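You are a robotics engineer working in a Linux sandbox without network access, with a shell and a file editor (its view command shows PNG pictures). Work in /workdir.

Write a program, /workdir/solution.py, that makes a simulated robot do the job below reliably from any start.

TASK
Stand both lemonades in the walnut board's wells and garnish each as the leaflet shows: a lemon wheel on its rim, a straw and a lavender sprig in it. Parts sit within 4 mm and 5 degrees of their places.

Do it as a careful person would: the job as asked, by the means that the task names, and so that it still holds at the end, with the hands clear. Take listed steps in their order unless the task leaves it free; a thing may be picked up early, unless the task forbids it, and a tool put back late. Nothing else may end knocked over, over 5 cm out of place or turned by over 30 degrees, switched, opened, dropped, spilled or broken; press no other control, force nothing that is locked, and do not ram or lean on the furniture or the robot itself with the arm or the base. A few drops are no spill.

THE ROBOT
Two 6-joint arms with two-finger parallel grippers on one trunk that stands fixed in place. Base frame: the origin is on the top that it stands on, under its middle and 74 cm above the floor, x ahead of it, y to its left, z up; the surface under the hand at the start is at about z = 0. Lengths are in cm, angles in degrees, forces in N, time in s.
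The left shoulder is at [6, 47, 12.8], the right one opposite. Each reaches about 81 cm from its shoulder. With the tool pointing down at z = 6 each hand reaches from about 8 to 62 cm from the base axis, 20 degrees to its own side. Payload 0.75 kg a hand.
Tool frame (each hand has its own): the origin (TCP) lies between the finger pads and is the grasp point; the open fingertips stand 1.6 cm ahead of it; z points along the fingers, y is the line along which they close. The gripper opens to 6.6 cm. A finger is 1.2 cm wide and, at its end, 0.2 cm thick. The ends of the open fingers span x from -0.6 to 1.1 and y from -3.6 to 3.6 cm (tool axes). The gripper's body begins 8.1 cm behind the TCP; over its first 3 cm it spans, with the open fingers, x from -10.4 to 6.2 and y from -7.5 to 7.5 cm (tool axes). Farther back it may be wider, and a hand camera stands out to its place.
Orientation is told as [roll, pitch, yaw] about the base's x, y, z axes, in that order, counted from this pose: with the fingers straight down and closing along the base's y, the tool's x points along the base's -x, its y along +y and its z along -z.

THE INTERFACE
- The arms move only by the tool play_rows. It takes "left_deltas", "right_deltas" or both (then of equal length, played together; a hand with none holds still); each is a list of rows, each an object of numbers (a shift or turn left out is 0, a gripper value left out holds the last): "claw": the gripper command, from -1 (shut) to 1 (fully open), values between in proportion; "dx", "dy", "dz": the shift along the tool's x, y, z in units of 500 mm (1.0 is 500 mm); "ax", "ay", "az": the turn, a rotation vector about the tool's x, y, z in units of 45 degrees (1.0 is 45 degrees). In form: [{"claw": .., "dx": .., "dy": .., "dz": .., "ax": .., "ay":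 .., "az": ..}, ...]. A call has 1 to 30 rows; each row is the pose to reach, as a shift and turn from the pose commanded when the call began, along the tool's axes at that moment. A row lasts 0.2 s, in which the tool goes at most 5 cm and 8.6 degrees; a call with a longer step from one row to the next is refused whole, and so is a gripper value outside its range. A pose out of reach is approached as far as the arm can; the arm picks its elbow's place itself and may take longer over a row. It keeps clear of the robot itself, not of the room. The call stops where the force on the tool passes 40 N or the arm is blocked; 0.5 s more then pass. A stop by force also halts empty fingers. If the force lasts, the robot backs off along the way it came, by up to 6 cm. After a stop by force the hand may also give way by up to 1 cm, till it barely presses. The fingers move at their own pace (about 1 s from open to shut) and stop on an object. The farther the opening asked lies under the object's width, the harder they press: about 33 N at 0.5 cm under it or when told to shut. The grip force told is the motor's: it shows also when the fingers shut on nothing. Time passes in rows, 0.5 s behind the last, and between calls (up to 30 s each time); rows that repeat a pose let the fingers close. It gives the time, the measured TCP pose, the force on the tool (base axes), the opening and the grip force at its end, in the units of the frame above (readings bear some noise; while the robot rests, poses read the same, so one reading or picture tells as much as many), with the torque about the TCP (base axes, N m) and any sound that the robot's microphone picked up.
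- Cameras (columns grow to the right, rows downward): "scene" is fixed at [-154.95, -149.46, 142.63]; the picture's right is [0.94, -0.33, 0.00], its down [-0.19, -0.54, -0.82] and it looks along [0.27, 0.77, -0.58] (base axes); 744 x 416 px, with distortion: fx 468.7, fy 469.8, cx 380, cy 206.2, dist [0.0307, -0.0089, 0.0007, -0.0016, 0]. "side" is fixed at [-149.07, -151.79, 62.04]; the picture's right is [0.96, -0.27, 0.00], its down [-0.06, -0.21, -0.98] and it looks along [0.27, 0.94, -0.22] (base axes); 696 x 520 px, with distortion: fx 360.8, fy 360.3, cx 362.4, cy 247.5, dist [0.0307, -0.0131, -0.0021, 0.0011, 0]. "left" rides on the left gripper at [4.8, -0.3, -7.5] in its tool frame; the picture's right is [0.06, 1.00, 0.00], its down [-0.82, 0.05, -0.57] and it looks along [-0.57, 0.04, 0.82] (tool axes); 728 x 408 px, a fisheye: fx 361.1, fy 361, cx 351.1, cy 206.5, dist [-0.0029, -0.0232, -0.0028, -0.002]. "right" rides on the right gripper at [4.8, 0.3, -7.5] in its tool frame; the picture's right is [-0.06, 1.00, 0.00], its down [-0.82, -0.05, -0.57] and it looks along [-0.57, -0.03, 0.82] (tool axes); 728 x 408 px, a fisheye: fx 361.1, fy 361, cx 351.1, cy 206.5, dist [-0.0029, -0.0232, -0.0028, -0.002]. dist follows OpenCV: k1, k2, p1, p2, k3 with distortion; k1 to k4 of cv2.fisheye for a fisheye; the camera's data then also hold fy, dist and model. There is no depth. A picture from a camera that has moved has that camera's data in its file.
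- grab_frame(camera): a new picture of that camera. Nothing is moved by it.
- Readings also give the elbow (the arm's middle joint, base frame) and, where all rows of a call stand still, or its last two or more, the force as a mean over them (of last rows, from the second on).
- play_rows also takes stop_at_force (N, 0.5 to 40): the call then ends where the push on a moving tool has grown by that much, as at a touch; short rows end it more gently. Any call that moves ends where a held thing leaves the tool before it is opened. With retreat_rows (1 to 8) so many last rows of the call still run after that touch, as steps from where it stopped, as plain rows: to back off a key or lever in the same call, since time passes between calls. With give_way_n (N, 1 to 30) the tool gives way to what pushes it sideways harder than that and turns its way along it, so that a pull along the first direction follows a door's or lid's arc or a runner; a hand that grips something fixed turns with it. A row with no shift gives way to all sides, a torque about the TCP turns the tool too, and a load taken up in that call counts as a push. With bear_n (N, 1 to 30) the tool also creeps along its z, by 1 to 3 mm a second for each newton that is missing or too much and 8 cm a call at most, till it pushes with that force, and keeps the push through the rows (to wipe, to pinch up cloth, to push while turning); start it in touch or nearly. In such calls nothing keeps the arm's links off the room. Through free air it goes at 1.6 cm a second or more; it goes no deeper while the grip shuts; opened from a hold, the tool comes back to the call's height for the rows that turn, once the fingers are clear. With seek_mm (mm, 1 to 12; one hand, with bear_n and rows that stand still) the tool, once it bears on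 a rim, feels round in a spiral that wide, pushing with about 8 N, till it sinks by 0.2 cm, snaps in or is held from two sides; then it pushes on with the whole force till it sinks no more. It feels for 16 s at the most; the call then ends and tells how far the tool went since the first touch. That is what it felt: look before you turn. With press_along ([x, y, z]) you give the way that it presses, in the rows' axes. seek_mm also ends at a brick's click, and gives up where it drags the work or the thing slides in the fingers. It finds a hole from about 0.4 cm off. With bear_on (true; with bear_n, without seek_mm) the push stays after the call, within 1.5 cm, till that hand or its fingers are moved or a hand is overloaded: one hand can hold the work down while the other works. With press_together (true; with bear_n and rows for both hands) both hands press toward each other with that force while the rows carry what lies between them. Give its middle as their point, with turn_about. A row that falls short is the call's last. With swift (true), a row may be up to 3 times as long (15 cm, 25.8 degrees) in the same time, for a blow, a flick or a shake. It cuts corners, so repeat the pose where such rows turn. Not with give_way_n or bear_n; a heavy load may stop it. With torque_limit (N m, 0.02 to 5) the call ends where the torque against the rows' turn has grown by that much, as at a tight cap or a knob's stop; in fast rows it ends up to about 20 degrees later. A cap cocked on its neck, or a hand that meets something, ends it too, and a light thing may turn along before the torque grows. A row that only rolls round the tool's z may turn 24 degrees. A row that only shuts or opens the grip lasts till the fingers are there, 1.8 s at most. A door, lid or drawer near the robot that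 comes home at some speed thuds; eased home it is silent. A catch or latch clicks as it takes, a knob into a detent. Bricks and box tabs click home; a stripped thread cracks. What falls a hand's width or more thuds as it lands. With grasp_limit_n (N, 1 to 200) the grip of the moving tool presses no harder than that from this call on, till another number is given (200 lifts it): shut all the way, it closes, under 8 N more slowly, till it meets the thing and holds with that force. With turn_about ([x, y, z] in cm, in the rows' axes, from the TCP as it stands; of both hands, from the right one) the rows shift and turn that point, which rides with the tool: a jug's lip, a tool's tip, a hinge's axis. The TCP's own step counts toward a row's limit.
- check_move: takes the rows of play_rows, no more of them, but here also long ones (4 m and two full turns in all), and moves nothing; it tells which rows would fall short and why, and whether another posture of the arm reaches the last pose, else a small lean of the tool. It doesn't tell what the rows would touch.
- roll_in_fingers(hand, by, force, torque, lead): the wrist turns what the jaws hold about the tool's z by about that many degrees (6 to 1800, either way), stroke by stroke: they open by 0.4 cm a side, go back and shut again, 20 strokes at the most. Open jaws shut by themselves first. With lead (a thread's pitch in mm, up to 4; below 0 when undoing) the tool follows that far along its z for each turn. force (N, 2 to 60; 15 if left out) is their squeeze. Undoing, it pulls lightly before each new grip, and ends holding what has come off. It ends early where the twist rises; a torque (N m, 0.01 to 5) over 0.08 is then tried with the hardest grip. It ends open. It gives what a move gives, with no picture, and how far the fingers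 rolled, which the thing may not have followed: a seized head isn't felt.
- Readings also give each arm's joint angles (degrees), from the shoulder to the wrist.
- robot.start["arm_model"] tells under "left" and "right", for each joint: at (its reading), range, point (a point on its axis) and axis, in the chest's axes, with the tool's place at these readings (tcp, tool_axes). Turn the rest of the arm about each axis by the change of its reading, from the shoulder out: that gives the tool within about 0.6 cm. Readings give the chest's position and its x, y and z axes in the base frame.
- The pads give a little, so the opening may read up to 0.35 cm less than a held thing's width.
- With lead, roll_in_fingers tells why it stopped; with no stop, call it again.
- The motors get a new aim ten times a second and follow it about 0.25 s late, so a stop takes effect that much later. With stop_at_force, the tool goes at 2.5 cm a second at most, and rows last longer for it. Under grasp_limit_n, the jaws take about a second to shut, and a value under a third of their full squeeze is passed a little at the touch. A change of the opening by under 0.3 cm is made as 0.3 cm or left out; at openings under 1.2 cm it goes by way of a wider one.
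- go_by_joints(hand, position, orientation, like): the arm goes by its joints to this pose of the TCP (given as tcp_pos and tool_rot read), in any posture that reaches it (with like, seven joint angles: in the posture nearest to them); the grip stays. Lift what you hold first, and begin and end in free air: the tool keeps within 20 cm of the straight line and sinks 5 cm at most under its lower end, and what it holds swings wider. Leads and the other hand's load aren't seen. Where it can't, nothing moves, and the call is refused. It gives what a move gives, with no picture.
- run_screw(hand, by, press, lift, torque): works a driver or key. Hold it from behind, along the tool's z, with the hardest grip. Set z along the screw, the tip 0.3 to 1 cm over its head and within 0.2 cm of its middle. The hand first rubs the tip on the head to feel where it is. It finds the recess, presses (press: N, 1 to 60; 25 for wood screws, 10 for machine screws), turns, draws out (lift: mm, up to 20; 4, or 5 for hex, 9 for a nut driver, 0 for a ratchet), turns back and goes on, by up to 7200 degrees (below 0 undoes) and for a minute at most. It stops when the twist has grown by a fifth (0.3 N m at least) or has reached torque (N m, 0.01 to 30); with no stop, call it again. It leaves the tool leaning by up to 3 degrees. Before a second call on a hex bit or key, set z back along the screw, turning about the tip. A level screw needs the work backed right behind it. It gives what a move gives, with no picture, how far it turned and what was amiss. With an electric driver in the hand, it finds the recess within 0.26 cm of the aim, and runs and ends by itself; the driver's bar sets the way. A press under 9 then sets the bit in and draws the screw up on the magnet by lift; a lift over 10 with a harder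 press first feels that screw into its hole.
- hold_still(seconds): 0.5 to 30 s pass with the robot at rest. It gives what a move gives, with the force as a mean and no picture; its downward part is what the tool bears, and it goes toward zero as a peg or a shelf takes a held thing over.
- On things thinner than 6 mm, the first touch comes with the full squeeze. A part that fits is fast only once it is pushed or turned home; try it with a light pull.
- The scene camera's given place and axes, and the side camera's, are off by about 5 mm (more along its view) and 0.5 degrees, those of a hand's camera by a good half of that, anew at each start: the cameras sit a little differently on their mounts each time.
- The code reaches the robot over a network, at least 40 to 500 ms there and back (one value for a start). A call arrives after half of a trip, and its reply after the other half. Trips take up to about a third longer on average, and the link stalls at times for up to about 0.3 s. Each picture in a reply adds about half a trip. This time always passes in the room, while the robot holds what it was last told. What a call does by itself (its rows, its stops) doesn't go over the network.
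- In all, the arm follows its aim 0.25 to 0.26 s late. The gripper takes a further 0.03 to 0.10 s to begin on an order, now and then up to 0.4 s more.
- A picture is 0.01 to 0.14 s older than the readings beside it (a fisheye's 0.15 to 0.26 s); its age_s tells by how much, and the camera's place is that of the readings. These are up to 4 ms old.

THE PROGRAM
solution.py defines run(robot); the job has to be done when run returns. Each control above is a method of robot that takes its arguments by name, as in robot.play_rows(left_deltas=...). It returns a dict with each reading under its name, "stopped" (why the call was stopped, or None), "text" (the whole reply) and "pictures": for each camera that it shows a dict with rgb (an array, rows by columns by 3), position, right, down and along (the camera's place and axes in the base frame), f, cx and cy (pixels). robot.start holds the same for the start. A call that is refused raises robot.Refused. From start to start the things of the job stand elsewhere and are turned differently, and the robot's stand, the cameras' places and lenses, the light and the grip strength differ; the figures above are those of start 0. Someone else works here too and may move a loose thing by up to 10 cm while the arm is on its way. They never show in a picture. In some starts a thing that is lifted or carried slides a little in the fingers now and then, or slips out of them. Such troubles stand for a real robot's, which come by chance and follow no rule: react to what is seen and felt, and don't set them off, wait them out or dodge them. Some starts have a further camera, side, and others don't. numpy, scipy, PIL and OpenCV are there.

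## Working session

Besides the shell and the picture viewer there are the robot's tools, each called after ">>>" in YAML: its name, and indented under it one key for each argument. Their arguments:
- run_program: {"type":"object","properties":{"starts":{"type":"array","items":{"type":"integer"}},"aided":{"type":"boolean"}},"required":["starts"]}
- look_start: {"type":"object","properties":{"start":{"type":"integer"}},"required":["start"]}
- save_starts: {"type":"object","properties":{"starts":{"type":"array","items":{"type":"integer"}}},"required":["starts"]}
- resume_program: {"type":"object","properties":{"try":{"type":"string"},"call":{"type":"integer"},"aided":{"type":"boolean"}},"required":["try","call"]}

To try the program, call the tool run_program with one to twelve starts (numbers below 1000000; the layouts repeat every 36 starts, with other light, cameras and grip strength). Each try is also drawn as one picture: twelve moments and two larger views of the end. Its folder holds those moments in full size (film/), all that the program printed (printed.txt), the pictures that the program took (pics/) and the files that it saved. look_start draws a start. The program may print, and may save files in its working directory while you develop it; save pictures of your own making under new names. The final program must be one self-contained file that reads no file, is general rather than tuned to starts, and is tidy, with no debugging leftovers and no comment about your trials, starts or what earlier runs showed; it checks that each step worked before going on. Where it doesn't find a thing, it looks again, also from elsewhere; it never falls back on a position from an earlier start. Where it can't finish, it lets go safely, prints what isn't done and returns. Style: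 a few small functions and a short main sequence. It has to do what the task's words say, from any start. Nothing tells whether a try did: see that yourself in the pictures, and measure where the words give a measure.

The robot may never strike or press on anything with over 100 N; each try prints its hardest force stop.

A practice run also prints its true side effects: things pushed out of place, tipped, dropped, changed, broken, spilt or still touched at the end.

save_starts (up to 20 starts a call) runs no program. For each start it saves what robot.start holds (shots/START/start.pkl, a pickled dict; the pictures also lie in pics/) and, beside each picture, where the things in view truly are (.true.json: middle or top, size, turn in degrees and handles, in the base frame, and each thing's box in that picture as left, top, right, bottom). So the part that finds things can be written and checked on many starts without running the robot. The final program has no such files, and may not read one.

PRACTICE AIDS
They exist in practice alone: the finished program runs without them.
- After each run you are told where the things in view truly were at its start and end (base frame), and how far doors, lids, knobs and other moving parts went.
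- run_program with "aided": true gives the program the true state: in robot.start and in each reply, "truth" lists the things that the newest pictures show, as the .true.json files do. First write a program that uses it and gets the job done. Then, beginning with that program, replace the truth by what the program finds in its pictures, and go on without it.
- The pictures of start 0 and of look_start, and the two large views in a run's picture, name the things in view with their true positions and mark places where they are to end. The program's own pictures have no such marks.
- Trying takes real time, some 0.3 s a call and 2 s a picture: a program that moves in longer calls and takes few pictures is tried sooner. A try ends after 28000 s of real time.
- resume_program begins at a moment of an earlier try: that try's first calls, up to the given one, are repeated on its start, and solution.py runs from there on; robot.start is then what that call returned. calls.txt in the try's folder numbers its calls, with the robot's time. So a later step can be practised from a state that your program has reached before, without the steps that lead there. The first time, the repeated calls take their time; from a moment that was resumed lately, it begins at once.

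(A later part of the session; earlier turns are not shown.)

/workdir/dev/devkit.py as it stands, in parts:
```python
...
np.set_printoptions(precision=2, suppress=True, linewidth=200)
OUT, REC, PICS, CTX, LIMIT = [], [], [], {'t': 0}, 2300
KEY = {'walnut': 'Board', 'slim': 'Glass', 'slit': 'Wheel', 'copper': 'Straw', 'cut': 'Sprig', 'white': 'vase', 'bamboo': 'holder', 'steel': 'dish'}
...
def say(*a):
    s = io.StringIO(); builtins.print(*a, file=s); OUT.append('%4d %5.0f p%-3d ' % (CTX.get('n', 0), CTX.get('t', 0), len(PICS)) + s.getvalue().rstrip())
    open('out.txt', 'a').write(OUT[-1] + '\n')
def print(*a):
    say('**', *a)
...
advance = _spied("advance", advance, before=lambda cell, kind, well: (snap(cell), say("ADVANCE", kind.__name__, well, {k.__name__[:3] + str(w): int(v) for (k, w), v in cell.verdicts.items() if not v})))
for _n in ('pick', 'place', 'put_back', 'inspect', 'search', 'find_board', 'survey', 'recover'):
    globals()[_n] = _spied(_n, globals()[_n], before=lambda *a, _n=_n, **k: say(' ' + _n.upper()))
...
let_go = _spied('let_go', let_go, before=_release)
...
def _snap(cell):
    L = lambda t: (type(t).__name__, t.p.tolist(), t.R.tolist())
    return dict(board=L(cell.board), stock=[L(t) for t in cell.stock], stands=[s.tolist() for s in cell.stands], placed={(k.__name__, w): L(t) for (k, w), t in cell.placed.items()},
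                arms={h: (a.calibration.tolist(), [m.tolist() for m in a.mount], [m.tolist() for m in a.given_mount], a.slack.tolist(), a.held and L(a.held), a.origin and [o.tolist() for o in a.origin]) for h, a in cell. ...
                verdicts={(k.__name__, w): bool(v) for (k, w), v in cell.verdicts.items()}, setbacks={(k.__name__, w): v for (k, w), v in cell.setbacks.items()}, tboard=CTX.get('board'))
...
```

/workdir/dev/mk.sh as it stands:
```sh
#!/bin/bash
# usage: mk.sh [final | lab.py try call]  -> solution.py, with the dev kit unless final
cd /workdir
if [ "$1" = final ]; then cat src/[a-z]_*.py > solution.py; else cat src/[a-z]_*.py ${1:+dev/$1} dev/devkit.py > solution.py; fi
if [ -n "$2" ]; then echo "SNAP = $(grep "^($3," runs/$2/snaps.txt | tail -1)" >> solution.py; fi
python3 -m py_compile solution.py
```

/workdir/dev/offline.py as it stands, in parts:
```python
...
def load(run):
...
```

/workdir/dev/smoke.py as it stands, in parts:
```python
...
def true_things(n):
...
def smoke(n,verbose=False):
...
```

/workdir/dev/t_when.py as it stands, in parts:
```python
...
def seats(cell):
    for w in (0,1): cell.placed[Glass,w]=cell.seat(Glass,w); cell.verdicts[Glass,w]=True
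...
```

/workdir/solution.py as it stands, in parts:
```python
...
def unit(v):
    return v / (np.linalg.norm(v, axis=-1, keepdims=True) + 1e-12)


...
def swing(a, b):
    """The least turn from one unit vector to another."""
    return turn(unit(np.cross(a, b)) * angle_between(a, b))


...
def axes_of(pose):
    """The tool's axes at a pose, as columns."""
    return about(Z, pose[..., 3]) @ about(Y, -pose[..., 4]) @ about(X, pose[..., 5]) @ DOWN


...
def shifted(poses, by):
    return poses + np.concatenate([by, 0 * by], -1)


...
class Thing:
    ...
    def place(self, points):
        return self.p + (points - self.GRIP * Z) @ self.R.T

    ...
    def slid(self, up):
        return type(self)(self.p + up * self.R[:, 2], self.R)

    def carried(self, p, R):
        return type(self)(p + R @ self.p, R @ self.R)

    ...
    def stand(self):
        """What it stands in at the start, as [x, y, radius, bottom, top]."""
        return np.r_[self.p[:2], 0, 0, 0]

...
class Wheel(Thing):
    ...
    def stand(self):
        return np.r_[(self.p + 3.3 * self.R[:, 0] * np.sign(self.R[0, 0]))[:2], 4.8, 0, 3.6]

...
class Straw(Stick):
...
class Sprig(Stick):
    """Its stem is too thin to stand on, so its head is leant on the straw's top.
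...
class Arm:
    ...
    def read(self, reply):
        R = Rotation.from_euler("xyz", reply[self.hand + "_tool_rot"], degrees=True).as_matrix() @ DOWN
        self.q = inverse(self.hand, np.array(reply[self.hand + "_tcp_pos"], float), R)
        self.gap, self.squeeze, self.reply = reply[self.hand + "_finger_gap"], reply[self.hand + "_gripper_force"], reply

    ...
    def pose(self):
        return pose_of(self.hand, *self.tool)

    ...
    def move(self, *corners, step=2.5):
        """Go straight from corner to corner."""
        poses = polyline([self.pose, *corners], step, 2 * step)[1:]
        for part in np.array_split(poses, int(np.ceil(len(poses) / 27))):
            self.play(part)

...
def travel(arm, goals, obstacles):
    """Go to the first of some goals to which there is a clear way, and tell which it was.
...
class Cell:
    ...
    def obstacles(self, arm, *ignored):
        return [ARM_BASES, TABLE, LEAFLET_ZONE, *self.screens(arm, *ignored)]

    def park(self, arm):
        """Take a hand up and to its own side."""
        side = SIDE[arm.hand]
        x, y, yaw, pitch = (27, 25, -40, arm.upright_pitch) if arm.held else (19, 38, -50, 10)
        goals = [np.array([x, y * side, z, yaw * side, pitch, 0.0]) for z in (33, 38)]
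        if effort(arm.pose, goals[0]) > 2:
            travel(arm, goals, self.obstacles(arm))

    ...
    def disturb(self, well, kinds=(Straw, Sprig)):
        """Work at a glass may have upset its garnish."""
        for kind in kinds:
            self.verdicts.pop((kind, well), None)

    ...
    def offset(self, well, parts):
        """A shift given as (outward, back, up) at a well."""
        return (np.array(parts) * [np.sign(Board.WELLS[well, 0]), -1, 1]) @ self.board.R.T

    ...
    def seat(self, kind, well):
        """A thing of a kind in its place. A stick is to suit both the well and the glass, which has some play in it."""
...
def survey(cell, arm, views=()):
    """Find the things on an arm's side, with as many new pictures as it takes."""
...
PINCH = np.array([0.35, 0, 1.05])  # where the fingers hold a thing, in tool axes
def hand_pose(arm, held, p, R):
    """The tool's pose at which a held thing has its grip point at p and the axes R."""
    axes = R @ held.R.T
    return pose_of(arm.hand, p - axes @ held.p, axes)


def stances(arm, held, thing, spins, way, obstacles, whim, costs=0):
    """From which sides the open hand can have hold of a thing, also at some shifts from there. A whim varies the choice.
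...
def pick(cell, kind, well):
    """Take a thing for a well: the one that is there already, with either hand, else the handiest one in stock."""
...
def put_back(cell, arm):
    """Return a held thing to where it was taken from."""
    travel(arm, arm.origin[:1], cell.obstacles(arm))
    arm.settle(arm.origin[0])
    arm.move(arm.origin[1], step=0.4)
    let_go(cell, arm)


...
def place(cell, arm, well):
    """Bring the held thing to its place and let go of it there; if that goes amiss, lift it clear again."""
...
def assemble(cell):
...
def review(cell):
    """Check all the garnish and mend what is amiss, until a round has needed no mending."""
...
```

```bash
cd /workdir; cat > dev/mk88.py <<'EOF'
exec(open('/workdir/dev/t_when.py').read())
exec(open('/workdir/dev/smoke.py').read().split('def smoke')[0].split("Cell0=Cell")[1])
cell,V=load('114_start88');seats(cell)
for k,w in((Wheel,0),(Wheel,1),(Straw,0)): cell.placed[k,w]=cell.seat(k,w);cell.verdicts[k,w]=True
board,things=true_things(88);cell.stands=[t.stand()[None] for t in things];CTX={}
exec('def _snap'+open('/workdir/dev/devkit.py').read().split('def _snap')[1].split('def snap')[0])
print('SNAP =',(694,_snap(cell)))
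EOF
cat > dev/lab12.py <<'EOF'


def lab(cell):
    L, R = cell.arms["left"], cell.arms["right"]
    pitch = min(Straw.PITCHES, key=lambda p: abs(p - R.pose[4]))
    R.held = Straw(PINCH, axes_of(np.array([0, 0, 0, 0, pitch, 0.0])).T)
    let_go(cell, R); cell.disturb(0); cell.park(R)
    survey(cell, L); cell.park(L)
    assemble(cell); review(cell)
    for arm in cell.arms.values(): cell.park(arm)
    say('verdicts', {k.__name__ + str(w): bool(v) for (k, w), v in cell.verdicts.items()}, dict((k.__name__ + str(w), v) for (k, w), v in cell.setbacks.items()))
EOF
sed -i "s/{'t': 0}, 2300/{'t': 0}, 5200/" dev/devkit.py; dev/mk.sh lab12.py; python3 dev/mk88.py >> solution.py; python3 -m py_compile solution.py; tail -c 600 solution.py
```

```text
9168381], [0.9983349294127783, -0.045134383809595634, -0.03592013519616255], [0.003468519131557654, -0.5746149097758194, 0.8184165655938063]]], [[4.6937784909988745, 0.3082353057451284, -7.442958717722972], [[-0.0614311177389782, -0.8168556260780672, -0.5735617699236492], [0.9981112901393303, -0.05012268784020745, -0.03551856782127666], [0.0002650844040852008, -0.5746604234748399, 0.8183919155404558]]], [0.0, 0.0, 0.0, 0.0, 0.0, 0.0], None, None)}, 'verdicts': {('Glass', 0): True, ('Glass', 1): True, ('Wheel', 0): True, ('Wheel', 1): True, ('Straw', 0): True}, 'setbacks': {}, 'tboard': None})
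```

>>> resume_program:
  try: "114_start88"
  call: 694
  aided: true

```text
start 88: the program ran to its end; ended at 1409 s after 75 calls; force stops 0; side effects: none; picture: runs/128_start88/film.png
truly, at the start (base frame, cm): walnut serving board middle [18.1, 0.2, 0.9], turned -98.0 degrees; slim lemonade glass middle [1.8, 11.4, 7.5], turned -68.0 degrees; slit lemon wheel middle [5.1, -23.0, 3.2], turned -20.0 degrees; copper straw middle [22.0, -24.1, 10.6], turned -87.0 degrees; cut lavender sprig middle [19.1, 23.2, 11.2], turned -98.0 degrees; slim lemonade glass middle [9.3, 32.5, 7.5], turned -103.0 degrees; slit lemon wheel middle [3.1, -28.2, 3.2], turned -20.0 degrees; copper straw middle [22.3, -29.7, 10.6], turned -87.0 degrees; cut lavender sprig middle [33.3, 32.7, 11.2], turned -88.0 degrees; leaflet middle [46.2, -4.5, 13.3], turned -97.0 degrees; white bud vase middle [18.7, 25.8, 3.5], turned -97.0 degrees; bamboo straw holder middle [22.1, -26.9, 2.5], turned -87.0 degrees; white bud vase middle [32.1, 35.0, 3.5], turned -86.0 degrees; steel garnish dish middle [7.3, -26.7, 1.8], turned -110.0 degrees
truly, at the end (base frame, cm): walnut serving board middle [18.1, 0.2, 0.9], turned -98.0 degrees; slim lemonade glass middle [17.4, -5.8, 8.3], turned -27.0 degrees; slit lemon wheel middle [19.5, 8.7, 15.4], turned -98.0 degrees; copper straw middle [18.5, -5.2, 12.0], turned -72.0 degrees; cut lavender sprig middle [18.7, 23.2, 11.2], turned -97.0 degrees; slim lemonade glass middle [19.1, 6.0, 8.3], turned 152.0 degrees; slit lemon wheel middle [17.1, -8.5, 15.4], turned -98.0 degrees; copper straw middle [20.6, 5.1, 12.0], turned -76.0 degrees; cut lavender sprig middle [33.4, 32.8, 11.2], turned -89.0 degrees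; bamboo straw holder middle [22.1, -26.9, 2.5], turned -87.0 degrees; steel garnish dish middle [7.2, -26.7, 1.8], turned -110.0 degrees; leaflet middle [46.2, -4.5, 13.3], turned -97.0 degrees; white bud vase middle [18.7, 25.8, 3.5], turned -97.0 degrees; white bud vase middle [32.1, 35.0, 3.5], turned -86.0 degrees
CRASH advance
    inspect(cell, well)
    ~~~~~~~^^^^^^^^^^^^
  File "solution.py", line 1828, in g
    r = f(*a, **k); return r
  File "solution.py", line 1393, in inspect
    print(*(f"{name_of(kind, well)} is not in its place" for kind in kinds), sep="\n")
    ~~~~~^^^^^^^^^^^^^^^^^^^^^^^^^^^^^^^^^^^^^^^^^^^^^^^^^^^^^^^^^^^^^^^^^^^^^^^^^^^^^
TypeError: print() got an unexpected keyword argument 'sep'
```

```bash
cd /workdir; sed -i 's/^def print(\*a):/def print(*a, **k):/' dev/devkit.py; grep -v settle runs/128_start88/out.txt | cut -c1-220 | head -30; dev/mk.sh lab12.py; python3 dev/mk88.py >> solution.py; python3 -m py_compile solution.py
```

```text
 696     0 p2     RELEASE Straw right lean [-0.15  0.1 ]
 697  1286 p2     grip 3.0 right [18.96 -5.34 21.83 66.29 40.45 -0.69] F [-0.3, 0.6, 1.2] gap 2.97 N 0.0
 701  1295 p2    SURVEY
 743  1366 p12  ADVANCE Straw 0 {}
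 743  1366 p12   INSPECT
 757  1388 p16    compare #1 Straw at [21.4   5.07 12.03] tilt 5.67 | err [0.17 0.18 0.03] true tilt 6 | q 83:96/88:96/54:96/0:0 28:98/65:125/36:77/41:41 61:112/73:124/64:118/0:0 41:65/52:79/27:65/0:0 sd 0.05 0.37
 757  1388 p16    in_place Straw 0 NO [-0.05 -1.59  0.02]
 769  1408 p19    compare #2 Straw at [21.38  5.05 11.97] tilt 5.70 | err [ 0.15  0.15 -0.03] true tilt 6 | q 76:96/45:76/76:96/80:96/83:96/64:96/0:0 69:150/87:138/24:66/27:97/65:125/35:77/41:41 61:124/46:94/72:114/63:11
 769  1408 p19    in_place Straw 0 NO [-0.05 -1.59 -0.05]
 769  1408 p19  Traceback (most recent call last):
  File "solution.py", line 1889, in run
    _run(Spy(robot)); say('JOB END')
    ~~~~^^^^^^^^^^^^
  File "solution.py", line 1885, in <lambda>
    if "lab" in globals(): _run = lambda robot: lab(restore(robot))
                                                ~~~^^^^^^^^^^^^^^^^
  File "solution.py", line 1769, in lab
    assemble(cell); review(cell)
    ~~~~~~~~^^^^^^
  File "solution.py", line 1731, in assemble
    trouble = attempt(advance, cell, kind, well)
  File "solution.py", line 1721, in attempt
    step(*arguments)
    ~~~~^^^^^^^^^^^^
  File "solution.py", line 1828, in g
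    r = f(*a, **k); return r
  File "solution.py", line 1688, in advance
    inspect(cell, well)
    ~~~~~~~^^^^^^^^^^^^
  File "solution.py", line 1828, in g
```

>>> resume_program:
  try: "114_start88"
  call: 694
  aided: true

```text
start 88: the program ran to its end; ended at 2413 s after 591 calls; force stops 0; side effects: none; picture: runs/129_start88/film.png
truly, at the start (base frame, cm): walnut serving board middle [18.1, 0.2, 0.9], turned -98.0 degrees; slim lemonade glass middle [1.8, 11.4, 7.5], turned -68.0 degrees; slit lemon wheel middle [5.1, -23.0, 3.2], turned -20.0 degrees; copper straw middle [22.0, -24.1, 10.6], turned -87.0 degrees; cut lavender sprig middle [19.1, 23.2, 11.2], turned -98.0 degrees; slim lemonade glass middle [9.3, 32.5, 7.5], turned -103.0 degrees; slit lemon wheel middle [3.1, -28.2, 3.2], turned -20.0 degrees; copper straw middle [22.3, -29.7, 10.6], turned -87.0 degrees; cut lavender sprig middle [33.3, 32.7, 11.2], turned -88.0 degrees; leaflet middle [46.2, -4.5, 13.3], turned -97.0 degrees; white bud vase middle [18.7, 25.8, 3.5], turned -97.0 degrees; bamboo straw holder middle [22.1, -26.9, 2.5], turned -87.0 degrees; white bud vase middle [32.1, 35.0, 3.5], turned -86.0 degrees; steel garnish dish middle [7.3, -26.7, 1.8], turned -110.0 degrees
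truly, at the end (base frame, cm): walnut serving board middle [18.1, 0.2, 0.9], turned -98.0 degrees; slim lemonade glass middle [17.4, -5.8, 8.3], turned -27.0 degrees; slit lemon wheel middle [19.5, 8.7, 15.4], turned -98.0 degrees; copper straw middle [18.2, -5.2, 12.0], turned -74.0 degrees; cut lavender sprig middle [16.8, -5.0, 13.5], turned -21.0 degrees; slim lemonade glass middle [19.1, 6.0, 8.3], turned 152.0 degrees; slit lemon wheel middle [17.1, -8.5, 15.4], turned -98.0 degrees; copper straw middle [19.8, 5.4, 12.0], turned -87.0 degrees; cut lavender sprig middle [18.4, 5.6, 13.5], turned -17.0 degrees; bamboo straw holder middle [22.1, -26.9, 2.5], turned -87.0 degrees; white bud vase middle [18.7, 25.8, 3.5], turned -96.0 degrees; white bud vase middle [32.1, 35.0, 3.5], turned -86.0 degrees; steel garnish dish middle [7.2, -26.7, 1.8], turned -110.0 degrees
```

```bash
cd /workdir; dev/mk.sh final; wc -l solution.py; grep -v -e settle -e 'sight #' runs/129_start88/out.txt | cut -c1-170 | head -150
```

```text
1760 solution.py
 696     0 p2     RELEASE Straw right lean [-0.15  0.1 ]
 697  1286 p2     grip 3.0 right [18.96 -5.34 21.83 66.29 40.45 -0.69] F [-0.3, 0.6, 1.2] gap 2.97 N 0.0
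 701  1295 p2    SURVEY
 723  1330 p7   ADVANCE Straw 0 {}
 723  1330 p7    INSPECT
 737  1353 p11    compare #1 Straw at [21.27  4.96 12.05] tilt 5.93 | err [0.04 0.07 0.05] true tilt 6 | q 83:96/87:96/62:96/0:0 104:157/60:126/53:119/36:36 64:115/70:124
 737  1353 p11    in_place Straw 0 NO [-0.08 -1.56  0.02]
 749  1374 p14    compare #2 Straw at [21.34  5.   12.01] tilt 5.72 | err [0.11 0.11 0.01] true tilt 6 | q 73:96/61:68/62:96/87:96/85:96/63:96/0:0 24:74/38:82/99:148/103:
 749  1374 p14    in_place Straw 0 NO [-0.06 -1.58 -0.  ]
 749  1374 p14  ** the left straw is not in its place
 749  1374 p14  ADVANCE Straw 1 {'Str0': 0}
 749  1374 p14   INSPECT
 764  1405 p18    compare #3 Straw at [19.14 -5.53 12.04] tilt 0.92 | err [-0.07 -0.1   0.04] true tilt 0 | q 62:96/59:96/74:96/72:85 71:130/60:114/63:137/24:74 56:124/63
 764  1405 p18    in_place Straw 1 NO [ 0.06 -0.43  0.05]
 777  1429 p21    compare #4 Straw at [19.13 -5.53 12.08] tilt 1.12 | err [-0.07 -0.11  0.08] true tilt 0 | q 61:96/59:96/87:96/61:96/60:96/79:96/72:85 60:107/58:115/103:
 777  1429 p21    in_place Straw 1 NO [ 0.06 -0.43  0.08]
 777  1429 p21  ** the right straw is not in its place
 777  1429 p21  ADVANCE Straw 0 {'Str0': 0, 'Str1': 0}
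 777  1429 p21   PICK
 805  1483 p26    grip 0 left [ 21.94   5.27  21.31 -56.31  36.48  -5.27] F [-0.3, -0.4, 0.6] gap 0.66 N 18.2
 806  1490 p26  ADVANCE Straw 0 {'Str1': 0}
 806  1490 p26   PLACE
 847  1560 p38    compare #9 Straw at [19.56 -0.28 13.04] tilt 1.19 | err [ 0.09 -0.06  0.14] true tilt 1 | q 71:96/59:93/38:72/62:96/62:75/58:87/47:48 71:130/48:126/56:1
 847  1560 p38    plumb #10 Straw at [19.55 -0.24 13.08] tilt 1.44 | err [ 0.08 -0.02  0.18] true tilt 1 coarse [ 1.18 -0.15] fine [1.43 0.16] sd [0.05 0.16 0.19] q 69:96
 857  1588 p39    risks [2.1, 0.6, 1.2]
 857  1588 p39    RELEASE Straw left lean [-0.12  0.02] believed-true [ 0.02 -0.06  0.08] true z 12.2 tilt 1
 858  1593 p39    grip 3.0 left [ 19.93   5.51  21.6  -73.2   40.83   1.95] F [-0.7, 0.8, -0.5] gap 2.97 N 0.0
 860  1599 p39  ADVANCE Straw 0 {}
 860  1599 p39   INSPECT
 874  1619 p43    compare #12 Straw at [20.5   5.22 12.1 ] tilt 0.24 | err [0.07 0.03 0.1 ] true tilt 0 | q 54:96/74:96/87:96/59:64 41:121/102:158/55:130/17:42 64:124/80:
 874  1619 p43    in_place Straw 0 YES [ 0.1  -0.27  0.1 ]
 874  1619 p43  ADVANCE Straw 1 {}
 874  1619 p43   INSPECT
 888  1642 p47    compare #13 Straw at [19.18 -5.51 12.09] tilt 0.55 | err [-0.02 -0.09  0.09] true tilt 0 | q 62:96/77:96/80:96/74:96 38:111/41:86/36:88/35:121 37:124/77
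 888  1642 p47    in_place Straw 1 NO [ 0.09 -0.45  0.09]
 900  1666 p50    compare #14 Straw at [19.18 -5.49 12.08] tilt 0.82 | err [-0.02 -0.07  0.08] true tilt 0 | q 72:89/83:96/44:77/66:96/72:96/85:96/61:96 63:107/42:99/60:1
 900  1666 p50    in_place Straw 1 NO [ 0.11 -0.46  0.08]
 900  1666 p50  ** the right straw is not in its place
 900  1666 p50  ADVANCE Straw 1 {'Str1': 0}
 900  1666 p50   PICK
 930  1721 p55    grip 0 right [19.14 -5.76 21.01 60.6  39.21  0.32] F [-0.4, -1.9, 0.1] gap 0.66 N 18.0
 931  1728 p55  ADVANCE Straw 1 {}
 931  1728 p55   PLACE
 973  1803 p67    compare #19 Straw at [19.41 -0.06 13.06] tilt 1.27 | err [ 0.05 -0.04 -0.04] true tilt 1 | q 66:96/30:93/38:61/54:74/63:96/32:82/42:46 58:122/93:150/37:
 973  1803 p67    plumb #20 Straw at [19.25 -0.18 13.24] tilt 1.25 | err [-0.11 -0.16  0.14] true tilt 1 coarse [-0.86 -1.09] fine [-0.68 -1.05] sd [0.05 0.12 0.15] q 70:
 986  1840 p68    risks [1.4, 1.3, 1.1, 0.8, 0.9]
 986  1840 p68    RELEASE Straw right lean [ 0.08 -0.16] believed-true [-0.23 -0.1   0.17] true z 12.4 tilt 0
 987  1845 p68    grip 3.0 right [18.8  -5.74 21.44 59.97 39.14  0.86] F [-0.2, 1.9, 0.8] gap 2.97 N 0.0
 989  1850 p68  ADVANCE Straw 0 {}
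 989  1850 p68   INSPECT
1004  1878 p72    compare #22 Straw at [20.49  5.2  12.05] tilt 0.42 | err [0.07 0.01 0.05] true tilt 0 | q 78:96/49:81/47:96/89:96 89:144/59:116/30:58/18:55 66:124/41:11
1004  1878 p72    in_place Straw 0 YES [ 0.07 -0.26  0.05]
1004  1878 p72  ADVANCE Straw 1 {}
1004  1878 p72   INSPECT
1018  1901 p76    compare #23 Straw at [18.89 -5.43 12.03] tilt 0.82 | err [-0.02 -0.    0.03] true tilt 0 | q 45:96/58:64/64:96/63:64 36:91/46:81/78:136/17:53 54:124/57:
1018  1901 p76    in_place Straw 1 YES [ 0.06 -0.12  0.03]
1018  1901 p76  ADVANCE Sprig 1 {}
1018  1901 p76   PICK
1044  1951 p81    grip 0 left [ 19.55  19.34  21.57 -99.05  32.54  -9.11] F [0.6, 0.5, -0.6] gap 0.88 N 9.2
1045  1955 p81  ADVANCE Sprig 1 {}
1045  1955 p81   PLACE
1085  2024 p93    compare #28 Sprig at [18.04 -0.09 14.31] tilt 3.79 | err [-0.03  0.04  0.01] true tilt 4 | q 48:65/45:63/18:65/45:55/44:55/58:70/20:30 73:129/22:98/58:1
1085  2024 p93    plumb #29 Sprig at [18.07 -0.09 14.46] tilt 3.58 | err [0.01 0.04 0.16] true tilt 4 coarse [ 3.77 -0.25] fine [ 3.57 -0.28] sd [0.07 0.13 0.09] q 60:103
1101  2059 p96    BALANCE [ 0.02 -0.09] moved -0.01 gaps 1.36 1.75 pics 94 95 believed-true [0.12 0.1  0.34] true z 13.5 tilt 3 | believed-true [0.12 0.1  0.34] true z 13
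1101  2059 p96    risks [1.5, 1.0, 1.3]
1101  2059 p96    RELEASE Sprig left lean [ 2.39 -0.18] believed-true [0.12 0.1  0.34] true z 13.5 tilt 3
1102  2064 p96    grip 3.0 left [ 17.33  -4.76  24.59 -29.83  54.16  -2.11] F [0.1, -0.7, -0.7] gap 3.04 N 0.1
1104  2070 p96  ADVANCE Straw 0 {}
1104  2070 p96   INSPECT
1119  2097 p100   compare #32 Straw at [20.44  5.24 12.05] tilt 0.22 | err [0.02 0.05 0.05] true tilt 0 | q 85:96/79:96/90:96/32:35 54:81/67:127/56:122/0:0 62:122/77:124/
1119  2097 p100   in_place Straw 0 YES [ 0.1  -0.23  0.05]
1119  2097 p100 ADVANCE Straw 1 {}
1119  2097 p100  INSPECT
1133  2123 p104   compare #33 Straw at [18.87 -5.51 11.95] tilt 0.98 | err [-0.03 -0.09 -0.05] true tilt 0 | q 72:96/69:96/35:96/46:57 75:153/52:135/77:136/53:81 78:120/5
1133  2123 p104   in_place Straw 1 YES [ 0.02 -0.12 -0.05]
1133  2123 p104   compare #34 Sprig at [17.5  -5.32 13.73] tilt 2.50 | err [-0.01 -0.08  0.23] true tilt 3 | q 32:70/48:70/47:70/33:49 76:153/52:135/78:136/53:81 71:120/5
1133  2123 p104   in_place Sprig 1 YES [ 0.02 -0.02  0.24]
1133  2123 p104 ADVANCE Sprig 0 {}
1133  2123 p104  PICK
1158  2172 p109   grip 0 left [ 35.81  29.69  21.64 -73.19  32.    -7.69] F [-0.1, -0.1, 0.7] gap 0.84 N 12.0
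1159  2177 p109 ADVANCE Sprig 0 {}
1159  2177 p109  PLACE
1201  2247 p121   compare #39 Sprig at [18.4  -0.4  14.38] tilt 2.15 | err [0.03 0.03 0.08] true tilt 3 | q 39:42/46:61/44:70/51:65/55:60/43:70/25:31 57:124/67:124/79:134
1201  2247 p121   plumb #40 Sprig at [18.39 -0.39 14.29] tilt 2.68 | err [ 0.02  0.04 -0.01] true tilt 3 coarse [2.01 0.76] fine [2.61 0.59] sd [0.08 0.1  0.13] q 71:102/
1220  2289 p124   BALANCE [ 0.02 -0.03] moved 0.01 gaps 1.36 1.75 pics 122 123 believed-true [-0.01 -0.07  0.29] true z 13.5 tilt 3 | believed-true [-0.01 -0.07  0.29] tr
1220  2289 p124   risks [1.6, 1.2, 1.1, 0.8, 0.8]
1220  2289 p124   RELEASE Sprig left lean [ 2.79 -0.12] believed-true [-0.01 -0.07  0.29] true z 13.5 tilt 3
1221  2294 p124   grip 3.0 left [18.78  5.55 24.77 -8.85 52.15 -0.  ] F [0.7, 0.8, 0.1] gap 3.04 N 0.1
1223  2299 p124 ADVANCE Straw 0 {}
1223  2299 p124  INSPECT
1237  2322 p128   compare #43 Straw at [20.44  5.35 12.02] tilt 0.37 | err [0.02 0.17 0.02] true tilt 0 | q 62:96/77:96/90:96/2:38 22:85/72:119/42:91/0:0 73:124/63:117/69
1237  2322 p128   in_place Straw 0 YES [ 0.15 -0.22 -0.01]
1237  2322 p128   compare #44 Sprig at [19.03  5.27 13.25] tilt 3.20 | err [ 0.01 -0.1  -0.25] true tilt 3 | q 55:70/25:70/36:70/21:26 21:85/72:119/41:91/0:0 73:124/65:11
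1237  2322 p128   in_place Sprig 0 YES [ 0.01 -0.05 -0.24]
1237  2322 p128 ADVANCE Straw 1 {}
1237  2322 p128  INSPECT
1252  2350 p132   compare #45 Straw at [18.9  -5.52 12.  ] tilt 0.32 | err [-0.01 -0.1   0.  ] true tilt 0 | q 73:96/64:96/35:96/71:84 82:161/39:79/78:137/20:85 61:124/63
1252  2350 p132   in_place Straw 1 YES [ 0.05 -0.16  0.  ]
1252  2350 p132   compare #46 Sprig at [17.5  -5.28 13.7 ] tilt 2.59 | err [-0.   -0.04  0.2 ] true tilt 3 | q 41:70/46:70/54:70/18:44 82:161/39:79/78:137/20:85 61:124/60
1252  2350 p132   in_place Sprig 1 YES [ 0.05 -0.01  0.21]
1252  2350 p132 ADVANCE Wheel 0 {}
1252  2350 p132  INSPECT
1266  2374 p136   compare #47 Wheel at [20.09  8.56 15.48] tilt 0.23 yaw 82.3 | err [-0.01  0.07  0.08] true tilt 2 yawerr -0.1 | q 17:65/29:65/43:79/18:43 21:86/35:78/73
1266  2374 p136   in_place Wheel 0 YES [-0.05  0.    0.08]
1266  2374 p136 ADVANCE Wheel 1 {}
1266  2374 p136  INSPECT
1281  2403 p140   compare #48 Wheel at [17.73 -8.78 15.52] tilt 0.33 yaw 81.4 | err [-0.1  -0.05  0.12] true tilt 2 yawerr -1.1 | q 36:68/47:79/27:65/36:57 55:106/56:92/4
1281  2403 p140   in_place Wheel 1 YES [ 0.09 -0.06  0.08]
1285  2413 p140 verdicts {'Glass0': True, 'Glass1': True, 'Straw0': True, 'Sprig0': True, 'Straw1': True, 'Sprig1': True, 'Wheel0': True, 'Wheel1': True} {'Straw0': 1, 'S
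1285  2413 p140 JOB END
1285  2413 p140 real 1187 s cpu 82
```

```bash
cd /workdir; cat > dev/lab13.py <<'EOF'


def lab(cell):
    L, R = cell.arms["left"], cell.arms["right"]
    pitch = min(Straw.PITCHES, key=lambda p: abs(p - R.pose[4]))
    R.held = Straw(PINCH, axes_of(np.array([0, 0, 0, 0, pitch, 0.0])).T)
    def leaning(t, well, out, back):
        foot = t.place(0 * Z); axis = unit(Z + cell.offset(well, np.radians([out, back, 0])))
        return type(t)(foot + t.GRIP * axis, swing(t.R[:, 2], axis) @ t.R)
    t = leaning(R.held.carried(*R.tool), 1, 4, 3); R.move(hand_pose(R, R.held, t.p, t.R), step=.5)
    let_go(cell, R); cell.park(R)
    survey(cell, L)
    for well, out in ((1, 5), (0, -2)):
        pick(cell, Sprig, well)
        t = leaning(cell.seat(Sprig, well), well, out, 7).slid(.2); lift = 15.5 * Z
        poses = [hand_pose(L, L.held, x.p, x.R) for _, x in stances(L, L.held, t, Sprig.SPINS, [lift], cell.obstacles(L), 0)]
        ways = [[shifted(p, lift), p] for p in poses]; L.origin = ways[travel(L, ways, cell.obstacles(L))]; put_back(cell, L)
    cell.park(L)
    cell.placed[Straw, 0] = cell.seat(Straw, 0); cell.placed[Straw, 1] = cell.seat(Straw, 1)
    for well in (0, 1):
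        t = cell.placed[Sprig, well]; s = cell.seat(Sprig, well); cell.placed[Sprig, well] = Sprig(s.p, swing(t.R[:, 2], s.R[:, 2]) @ t.R)
    assemble(cell)
    for arm in cell.arms.values(): cell.park(arm)
    say('verdicts', {k.__name__ + str(w): bool(v) for (k, w), v in cell.verdicts.items()}, dict((k.__name__ + str(w), v) for (k, w), v in cell.setbacks.items()))
EOF
sed -i "s/'pick', 'place', 'put_back'/'pick', 'place', 'lay_aside', 'put_back'/" dev/devkit.py
dev/mk.sh lab13.py; python3 dev/mk88.py >> solution.py; python3 -m py_compile solution.py
```

```text
(no output)
```

>>> resume_program:
  try: "114_start88"
  call: 694
  aided: true

```text
start 88: the program ran to its end; ended at 2633 s after 691 calls; force stops 0; side effects: none; picture: runs/130_start88/film.png
truly, at the start (base frame, cm): walnut serving board middle [18.1, 0.2, 0.9], turned -98.0 degrees; slim lemonade glass middle [1.8, 11.4, 7.5], turned -68.0 degrees; slit lemon wheel middle [5.1, -23.0, 3.2], turned -20.0 degrees; copper straw middle [22.0, -24.1, 10.6], turned -87.0 degrees; cut lavender sprig middle [19.1, 23.2, 11.2], turned -98.0 degrees; slim lemonade glass middle [9.3, 32.5, 7.5], turned -103.0 degrees; slit lemon wheel middle [3.1, -28.2, 3.2], turned -20.0 degrees; copper straw middle [22.3, -29.7, 10.6], turned -87.0 degrees; cut lavender sprig middle [33.3, 32.7, 11.2], turned -88.0 degrees; leaflet middle [46.2, -4.5, 13.3], turned -97.0 degrees; white bud vase middle [18.7, 25.8, 3.5], turned -97.0 degrees; bamboo straw holder middle [22.1, -26.9, 2.5], turned -87.0 degrees; white bud vase middle [32.1, 35.0, 3.5], turned -86.0 degrees; steel garnish dish middle [7.3, -26.7, 1.8], turned -110.0 degrees
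truly, at the end (base frame, cm): walnut serving board middle [18.1, 0.2, 0.9], turned -98.0 degrees; slim lemonade glass middle [17.4, -5.8, 8.3], turned -27.0 degrees; slit lemon wheel middle [19.5, 8.7, 15.4], turned -98.0 degrees; copper straw middle [18.1, -5.2, 12.0], turned 5.0 degrees; cut lavender sprig middle [17.0, -5.2, 13.5], turned -69.0 degrees; slim lemonade glass middle [19.1, 6.0, 8.3], turned 152.0 degrees; slit lemon wheel middle [17.0, -8.6, 15.4], turned -98.0 degrees; copper straw middle [19.6, 5.4, 12.0], turned -75.0 degrees; cut lavender sprig middle [18.3, 5.5, 13.5], turned -25.0 degrees; bamboo straw holder middle [22.1, -26.9, 2.5], turned -87.0 degrees; white bud vase middle [18.7, 25.8, 3.5], turned -96.0 degrees; white bud vase middle [32.1, 35.0, 3.5], turned -86.0 degrees; steel garnish dish middle [7.2, -26.7, 1.8], turned -110.0 degrees
```

```bash
cd /workdir; dev/mk.sh final; d=$(ls -d runs/1*_start88 | tail -1); echo $d; grep -v -e settle -e 'sight #' -e INSPECT -e plumb $d/out.txt | cut -c1-135 | head -190
```

```text
runs/130_start88
 697  1284 p2     RELEASE Straw right lean [ 2.29 -4.27]
 698  1289 p2     grip 3.0 right [19.67 -6.87 21.48 62.13 42.83  5.46] F [0.6, 1.4, 0.0] gap 2.97 N 0.1
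 702  1298 p2    SURVEY
 734  1344 p10   PICK
 758  1389 p15    grip 0 left [  19.51   19.41   21.51 -100.02   31.97   -9.33] F [-1.0, 0.6, -0.5] gap 0.88 N 8.3
 761  1399 p15   PUT_BACK
 771  1419 p15    RELEASE Sprig left lean [ 6.27 -5.74] believed-true [ -1.05 -29.27   2.66] true z 11.2 tilt 24
 772  1424 p15    grip 3.0 left [  19.54   -6.83   24.84 -101.66   51.64  -12.47] F [-0.5, 0.2, 0.4] gap 2.97 N 0.0
 774  1429 p15   PICK
 796  1466 p20    grip 0 left [ 35.72  29.85  21.8  -72.92  31.81  -7.6 ] F [-0.2, 0.2, 1.1] gap 0.84 N 12.0
 799  1476 p20   PUT_BACK
 804  1489 p20    RELEASE Sprig left lean [ 6.52 -3.12] believed-true [ 0.55 12.12  0.72] true z 12.9 tilt 18
 805  1494 p20    grip 3.0 left [ 20.67   4.86  24.62 -49.38  48.47  -5.48] F [0.3, 1.1, -1.7] gap 3.04 N 0.1
 809  1502 p20  ADVANCE Straw 0 {}
 823  1523 p24    compare #11 Straw at [20.26  5.33 12.07] tilt 0.60 | err [0.03 0.14 0.07] true tilt 0 | q 87:96/85:96/47:83/0:0 79:12
 823  1523 p24    in_place Straw 0 YES [ 0.1  -0.05  0.06]
 823  1523 p24    compare #12 Sprig at [21.1   4.56 13.25] tilt 12.29 | err [0.07 0.17 0.05] true tilt 13 | q 57:70/60:70/19:37/0:0 80:
 823  1523 p24    in_place Sprig 0 NO [-0.68 -3.   -0.33]
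 836  1550 p27    compare #13 Sprig at [21.03  4.47 13.26] tilt 12.83 | err [-0.    0.08  0.06] true tilt 13 | q 48:70/45:70/56:70/54:7
 836  1550 p27    in_place Sprig 0 NO [-0.69 -2.99 -0.33]
 836  1550 p27  ** the left lavender sprig is not in its place
 836  1550 p27  ADVANCE Straw 1 {'Spr0': 0}
 850  1576 p31    compare #14 Straw at [18.43 -7.48 11.83] tilt 11.73 | err [-0.19 -0.05 -0.07] true tilt 12 | q 64:96/41:96/43:96/38:7
 850  1576 p31    in_place Straw 1 NO [-2.78  0.03 -0.25]
 850  1576 p31    compare #15 Sprig at [19.1  -7.37 12.97] tilt 17.85 | err [-0.11 -0.15  0.07] true tilt 18 | q 62:70/53:70/61:70/28:4
 850  1576 p31    in_place Sprig 1 NO [-2.68 -2.66 -0.77]
 863  1610 p34    compare #16 Straw at [18.43 -7.48 11.89] tilt 11.83 | err [-0.19 -0.05 -0.01] true tilt 12 | q 51:96/40:96/40:96/65:9
 863  1610 p34    in_place Straw 1 NO [-2.78  0.01 -0.17]
 863  1610 p34    compare #17 Sprig at [19.13 -7.38 12.98] tilt 17.78 | err [-0.09 -0.16  0.08] true tilt 18 | q 50:70/39:70/46:70/62:7
 863  1610 p34    in_place Sprig 1 NO [-2.69 -2.69 -0.71]
 863  1610 p34  ** the right straw is not in its place the right lavender sprig is not in its place
 863  1610 p34  ADVANCE Straw 1 {'Spr0': 0, 'Str1': 0, 'Spr1': 0}
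 863  1610 p34   PICK
 892  1667 p39    grip 0 right [ 20.53  -9.71  23.31 -30.17  38.64  13.35] F [-0.2, 3.0, 0.3] gap 0.88 N 8.9
 893  1674 p39   LAY_ASIDE
 896  1685 p39   PUT_BACK
 901  1699 p39    RELEASE Sprig right lean [-3.21  2.21] believed-true [-2.98  2.33  0.76] true z 12.9 tilt 18
 902  1703 p39    grip 3.0 right [ 15.68  -5.13  24.69 102.45  52.43  -4.7 ] F [0.4, 1.0, 0.4] gap 2.97 N 0.0
 904  1708 p39  ADVANCE Straw 1 {'Spr0': 0}
 919  1737 p43    compare #23 Straw at [18.53 -7.49 11.91] tilt 11.38 | err [-0.09 -0.07  0.01] true tilt 12 | q 55:96/38:96/54:96/0:0 
 919  1737 p43    in_place Straw 1 NO [-2.72 -0.06 -0.18]
 919  1737 p43    compare #24 Sprig at [16.11 -4.89 13.65] tilt 4.67 | err [-0.09  0.06  0.15] true tilt 5 | q 40:68/44:70/54:70/22:28 
 919  1737 p43    in_place Sprig 1 NO [0.41 1.77 0.14]
 931  1763 p46    compare #25 Straw at [18.6  -7.48 11.93] tilt 11.23 | err [-0.02 -0.06  0.03] true tilt 12 | q 25:79/20:96/50:88/63:9
 931  1763 p46    in_place Straw 1 NO [-2.75 -0.09 -0.14]
 931  1763 p46    compare #26 Sprig at [16.09 -4.89 13.64] tilt 4.51 | err [-0.11  0.06  0.14] true tilt 5 | q 49:70/31:70/43:56/39:68/
 931  1763 p46    in_place Sprig 1 NO [0.4  1.74 0.14]
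 931  1763 p46  ** the right straw is not in its place the right lavender sprig is not in its place
 931  1763 p46  ADVANCE Straw 1 {'Spr0': 0, 'Str1': 0, 'Spr1': 0}
 931  1763 p46   PICK
 959  1813 p51    grip 0 right [18.11 -9.46 20.9  43.37 56.55 10.76] F [0.6, -0.3, 0.3] gap 0.66 N 18.7
 960  1820 p51  ADVANCE Straw 1 {'Spr0': 0}
 960  1820 p51   PLACE
1002  1892 p63    compare #31 Straw at [19.51 -0.08 12.71] tilt 1.20 | err [-0.06  0.04  0.01] true tilt 1 | q 26:82/56:96/40:96/34:82/
1014  1926 p64    risks [1.2, 1.1, 0.2, 0.3]
1014  1926 p64    RELEASE Straw right lean [-0.01 -0.03] believed-true [-0.11 -0.09  0.18] true z 12.3 tilt 0
1015  1931 p64    grip 3.0 right [ 19.    -5.68  21.54 129.04  46.79   0.14] F [-0.1, -0.2, 0.7] gap 2.97 N 0.0
1017  1936 p64  ADVANCE Straw 0 {}
1031  1958 p68    compare #34 Straw at [20.27  5.15 12.04] tilt 0.55 | err [ 0.04 -0.04  0.04] true tilt 0 | q 56:96/75:96/44:82/63:90 
1031  1958 p68    in_place Straw 0 YES [ 0.01 -0.05  0.03]
1031  1958 p68    compare #35 Sprig at [21.09  4.34 13.39] tilt 12.45 | err [ 0.06 -0.05  0.19] true tilt 13 | q 28:70/51:70/34:55/15:5
1031  1958 p68    in_place Sprig 0 NO [-0.73 -3.03 -0.19]
1043  1982 p71    compare #36 Sprig at [21.09  4.36 13.43] tilt 12.70 | err [ 0.06 -0.03  0.23] true tilt 13 | q 30:70/40:61/50:70/27:7
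1043  1982 p71    in_place Sprig 0 NO [-0.73 -3.03 -0.17]
1043  1982 p71  ** the left lavender sprig is not in its place
1043  1982 p71  ADVANCE Straw 1 {'Spr0': 0}
1058  2012 p75    compare #37 Straw at [18.83 -5.55 12.06] tilt 0.14 | err [ 0.02 -0.12  0.06] true tilt 0 | q 84:96/74:96/61:96/54:57 
1058  2012 p75    in_place Straw 1 YES [ 0.03 -0.08  0.06]
1058  2012 p75    compare #38 Sprig at [16.09 -5.01 13.79] tilt 4.66 | err [-0.11 -0.16  0.29] true tilt 5 | q 49:70/48:70/41:67/41:58 
1058  2012 p75    in_place Sprig 1 NO [ 0.34  1.78 -0.06]
1070  2037 p78    compare #39 Sprig at [16.04 -5.07 13.76] tilt 4.75 | err [-0.16 -0.22  0.26] true tilt 5 | q 52:70/36:55/41:70/54:70/
1070  2037 p78    in_place Sprig 1 NO [0.33 1.81 0.3 ]
1070  2037 p78  ** the right lavender sprig is not in its place
1070  2037 p78  ADVANCE Sprig 1 {'Spr0': 0, 'Spr1': 0}
1070  2037 p78   PICK
1099  2086 p83    grip 0 right [ 15.62  -4.95  24.07 102.33  50.13  -5.41] F [-0.3, -0.9, 0.0] gap 0.84 N 8.7
1100  2093 p83  ADVANCE Straw 1 {'Spr0': 0}
1120  2124 p90    compare #44 Straw at [18.78 -5.45 12.06] tilt 0.80 | err [-0.03 -0.02  0.06] true tilt 0 | q 64:96/77:96/60:69/0:0 41
1120  2124 p90    in_place Straw 1 YES [ 0.06 -0.03  0.06]
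1120  2124 p90  ADVANCE Sprig 1 {'Spr0': 0}
1120  2124 p90   PLACE
1164  2203 p102   compare #45 Sprig at [18.22  0.14 14.62] tilt 1.29 | err [-0.24 -0.13  0.02] true tilt 1 | q 41:70/50:59/56:65/36:70/
1183  2245 p105   BALANCE [-0.19 -0.05] moved -0.15 gaps 1.36 1.75 pics 103 104 believed-true [-0.28  0.03  0.28] true z 13.5 tilt 2 | 
1184  2248 p105   grip 0 right [17.27 -5.4  24.48  9.15 51.34  1.82] F [1.0, -0.7, 0.6] gap 0.88 N 3.5
1197  2267 p109   BALANCE [-0.02 -0.04] moved -0.00 gaps 1.36 1.78 pics 107 108 believed-true [-0.21  0.05  0.24] true z 13.5 tilt 1 | 
1197  2267 p109   risks [1.1, 1.5, 0.5, 0.3, 1.2, 1.4, 1.0, 1.0]
1197  2267 p109   RELEASE Sprig right lean [ 2.26 -0.51] believed-true [-0.21  0.05  0.24] true z 13.5 tilt 1
1198  2272 p109   grip 3.0 right [17.42 -5.56 24.74  9.7  50.94  1.08] F [0.1, 1.2, -1.6] gap 3.08 N 0.0
1200  2278 p109 ADVANCE Straw 0 {}
1214  2298 p113   compare #50 Straw at [20.17  5.15 12.09] tilt 1.18 | err [-0.05 -0.04  0.09] true tilt 0 | q 78:94/52:96/76:96/56:56 
1214  2298 p113   in_place Straw 0 YES [-0.04 -0.    0.1 ]
1214  2298 p113   compare #51 Sprig at [20.88  4.31 13.23] tilt 11.84 | err [-0.15 -0.08  0.03] true tilt 13 | q 52:66/42:67/31:60/44:4
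1214  2298 p113   in_place Sprig 0 NO [-0.78 -2.91 -0.35]
1226  2321 p116   compare #52 Sprig at [21.12  4.37 13.37] tilt 12.35 | err [ 0.09 -0.02  0.17] true tilt 13 | q 29:70/33:70/51:70/53:6
1226  2321 p116   in_place Sprig 0 NO [-0.75 -2.98 -0.2 ]
1226  2321 p116 ** the left lavender sprig is not in its place
1226  2321 p116 ADVANCE Straw 1 {'Spr0': 0}
1241  2350 p120   compare #53 Straw at [18.86 -5.43 12.05] tilt 0.44 | err [ 0.06 -0.01  0.05] true tilt 0 | q 73:96/66:96/69:96/1:36 4
1241  2350 p120   in_place Straw 1 YES [ 0.06 -0.08  0.05]
1241  2350 p120   compare #54 Sprig at [17.71 -5.38 13.67] tilt 1.71 | err [0.   0.06 0.17] true tilt 1 | q 10:69/55:70/43:70/22:30 48:
1241  2350 p120   in_place Sprig 1 YES [-0.1  -0.18  0.18]
1241  2350 p120 ADVANCE Sprig 0 {'Spr0': 0}
1241  2350 p120  PICK
1268  2405 p125   grip 0 left [ 22.84   4.37  24.06 -46.84  38.34  -9.46] F [0.2, 0.9, 0.6] gap 0.91 N 6.1
1269  2411 p125 ADVANCE Straw 0 {}
1289  2440 p132   compare #59 Straw at [20.28  5.19 12.05] tilt 0.33 | err [0.06 0.   0.05] true tilt 0 | q 66:96/76:96/89:96/0:0 43:12
1289  2440 p132   in_place Straw 0 YES [ 0.04 -0.09  0.05]
1289  2440 p132 ADVANCE Sprig 0 {}
1289  2440 p132  PLACE
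1331  2512 p144   compare #60 Sprig at [18.16 -0.13 14.44] tilt 3.25 | err [-0.11  0.1   0.04] true tilt 3 | q 53:63/34:70/53:54/42:49/
1349  2554 p147   BALANCE [ 0.   -0.01] moved 0.02 gaps 1.4 1.71 pics 145 146 believed-true [ 0.05 -0.01  0.24] true z 13.5 tilt 2 | be
1349  2554 p147   risks [1.7, 1.2, 1.4, 0.7, 0.7]
1349  2554 p147   RELEASE Sprig left lean [ 2.18 -0.13] believed-true [ 0.05 -0.01  0.24] true z 13.5 tilt 2
1350  2559 p147   grip 3.0 left [ 18.68   5.63  24.5  -16.04  46.74  -0.65] F [0.3, 0.5, -1.4] gap 3.01 N 0.1
1352  2564 p147 ADVANCE Straw 0 {}
1366  2589 p151   compare #64 Straw at [20.27  5.24 12.1 ] tilt 0.52 | err [0.05 0.06 0.1 ] true tilt 0 | q 65:94/71:96/66:96/5:43 44:1
1366  2589 p151   in_place Straw 0 YES [ 0.07 -0.07  0.11]
1366  2589 p151   compare #65 Sprig at [18.98  5.37 13.52] tilt 1.95 | err [0.05 0.09 0.02] true tilt 2 | q 53:61/32:58/50:70/19:34 44:
1366  2589 p151   in_place Sprig 0 YES [ 0.05 -0.06  0.03]
1366  2589 p151 ADVANCE Straw 1 {}
1381  2620 p155   compare #66 Straw at [18.81 -5.47 12.1 ] tilt 0.66 | err [ 0.   -0.04  0.1 ] true tilt 0 | q 71:96/71:96/46:96/76:96 
1381  2620 p155   in_place Straw 1 YES [ 0.11 -0.07  0.1 ]
1381  2620 p155   compare #67 Sprig at [17.59 -5.5  13.5 ] tilt 1.65 | err [-0.11 -0.07 -0.  ] true tilt 1 | q 39:70/40:70/55:70/40:68 
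1381  2620 p155   in_place Sprig 1 YES [-0.18 -0.12  0.01]
1385  2633 p155 verdicts {'Glass0': True, 'Glass1': True, 'Wheel0': True, 'Wheel1': True, 'Straw0': True, 'Sprig0': True, 'Straw1': Tru
1385  2633 p155 JOB END
1385  2633 p155 real 1180 s cpu 116
```

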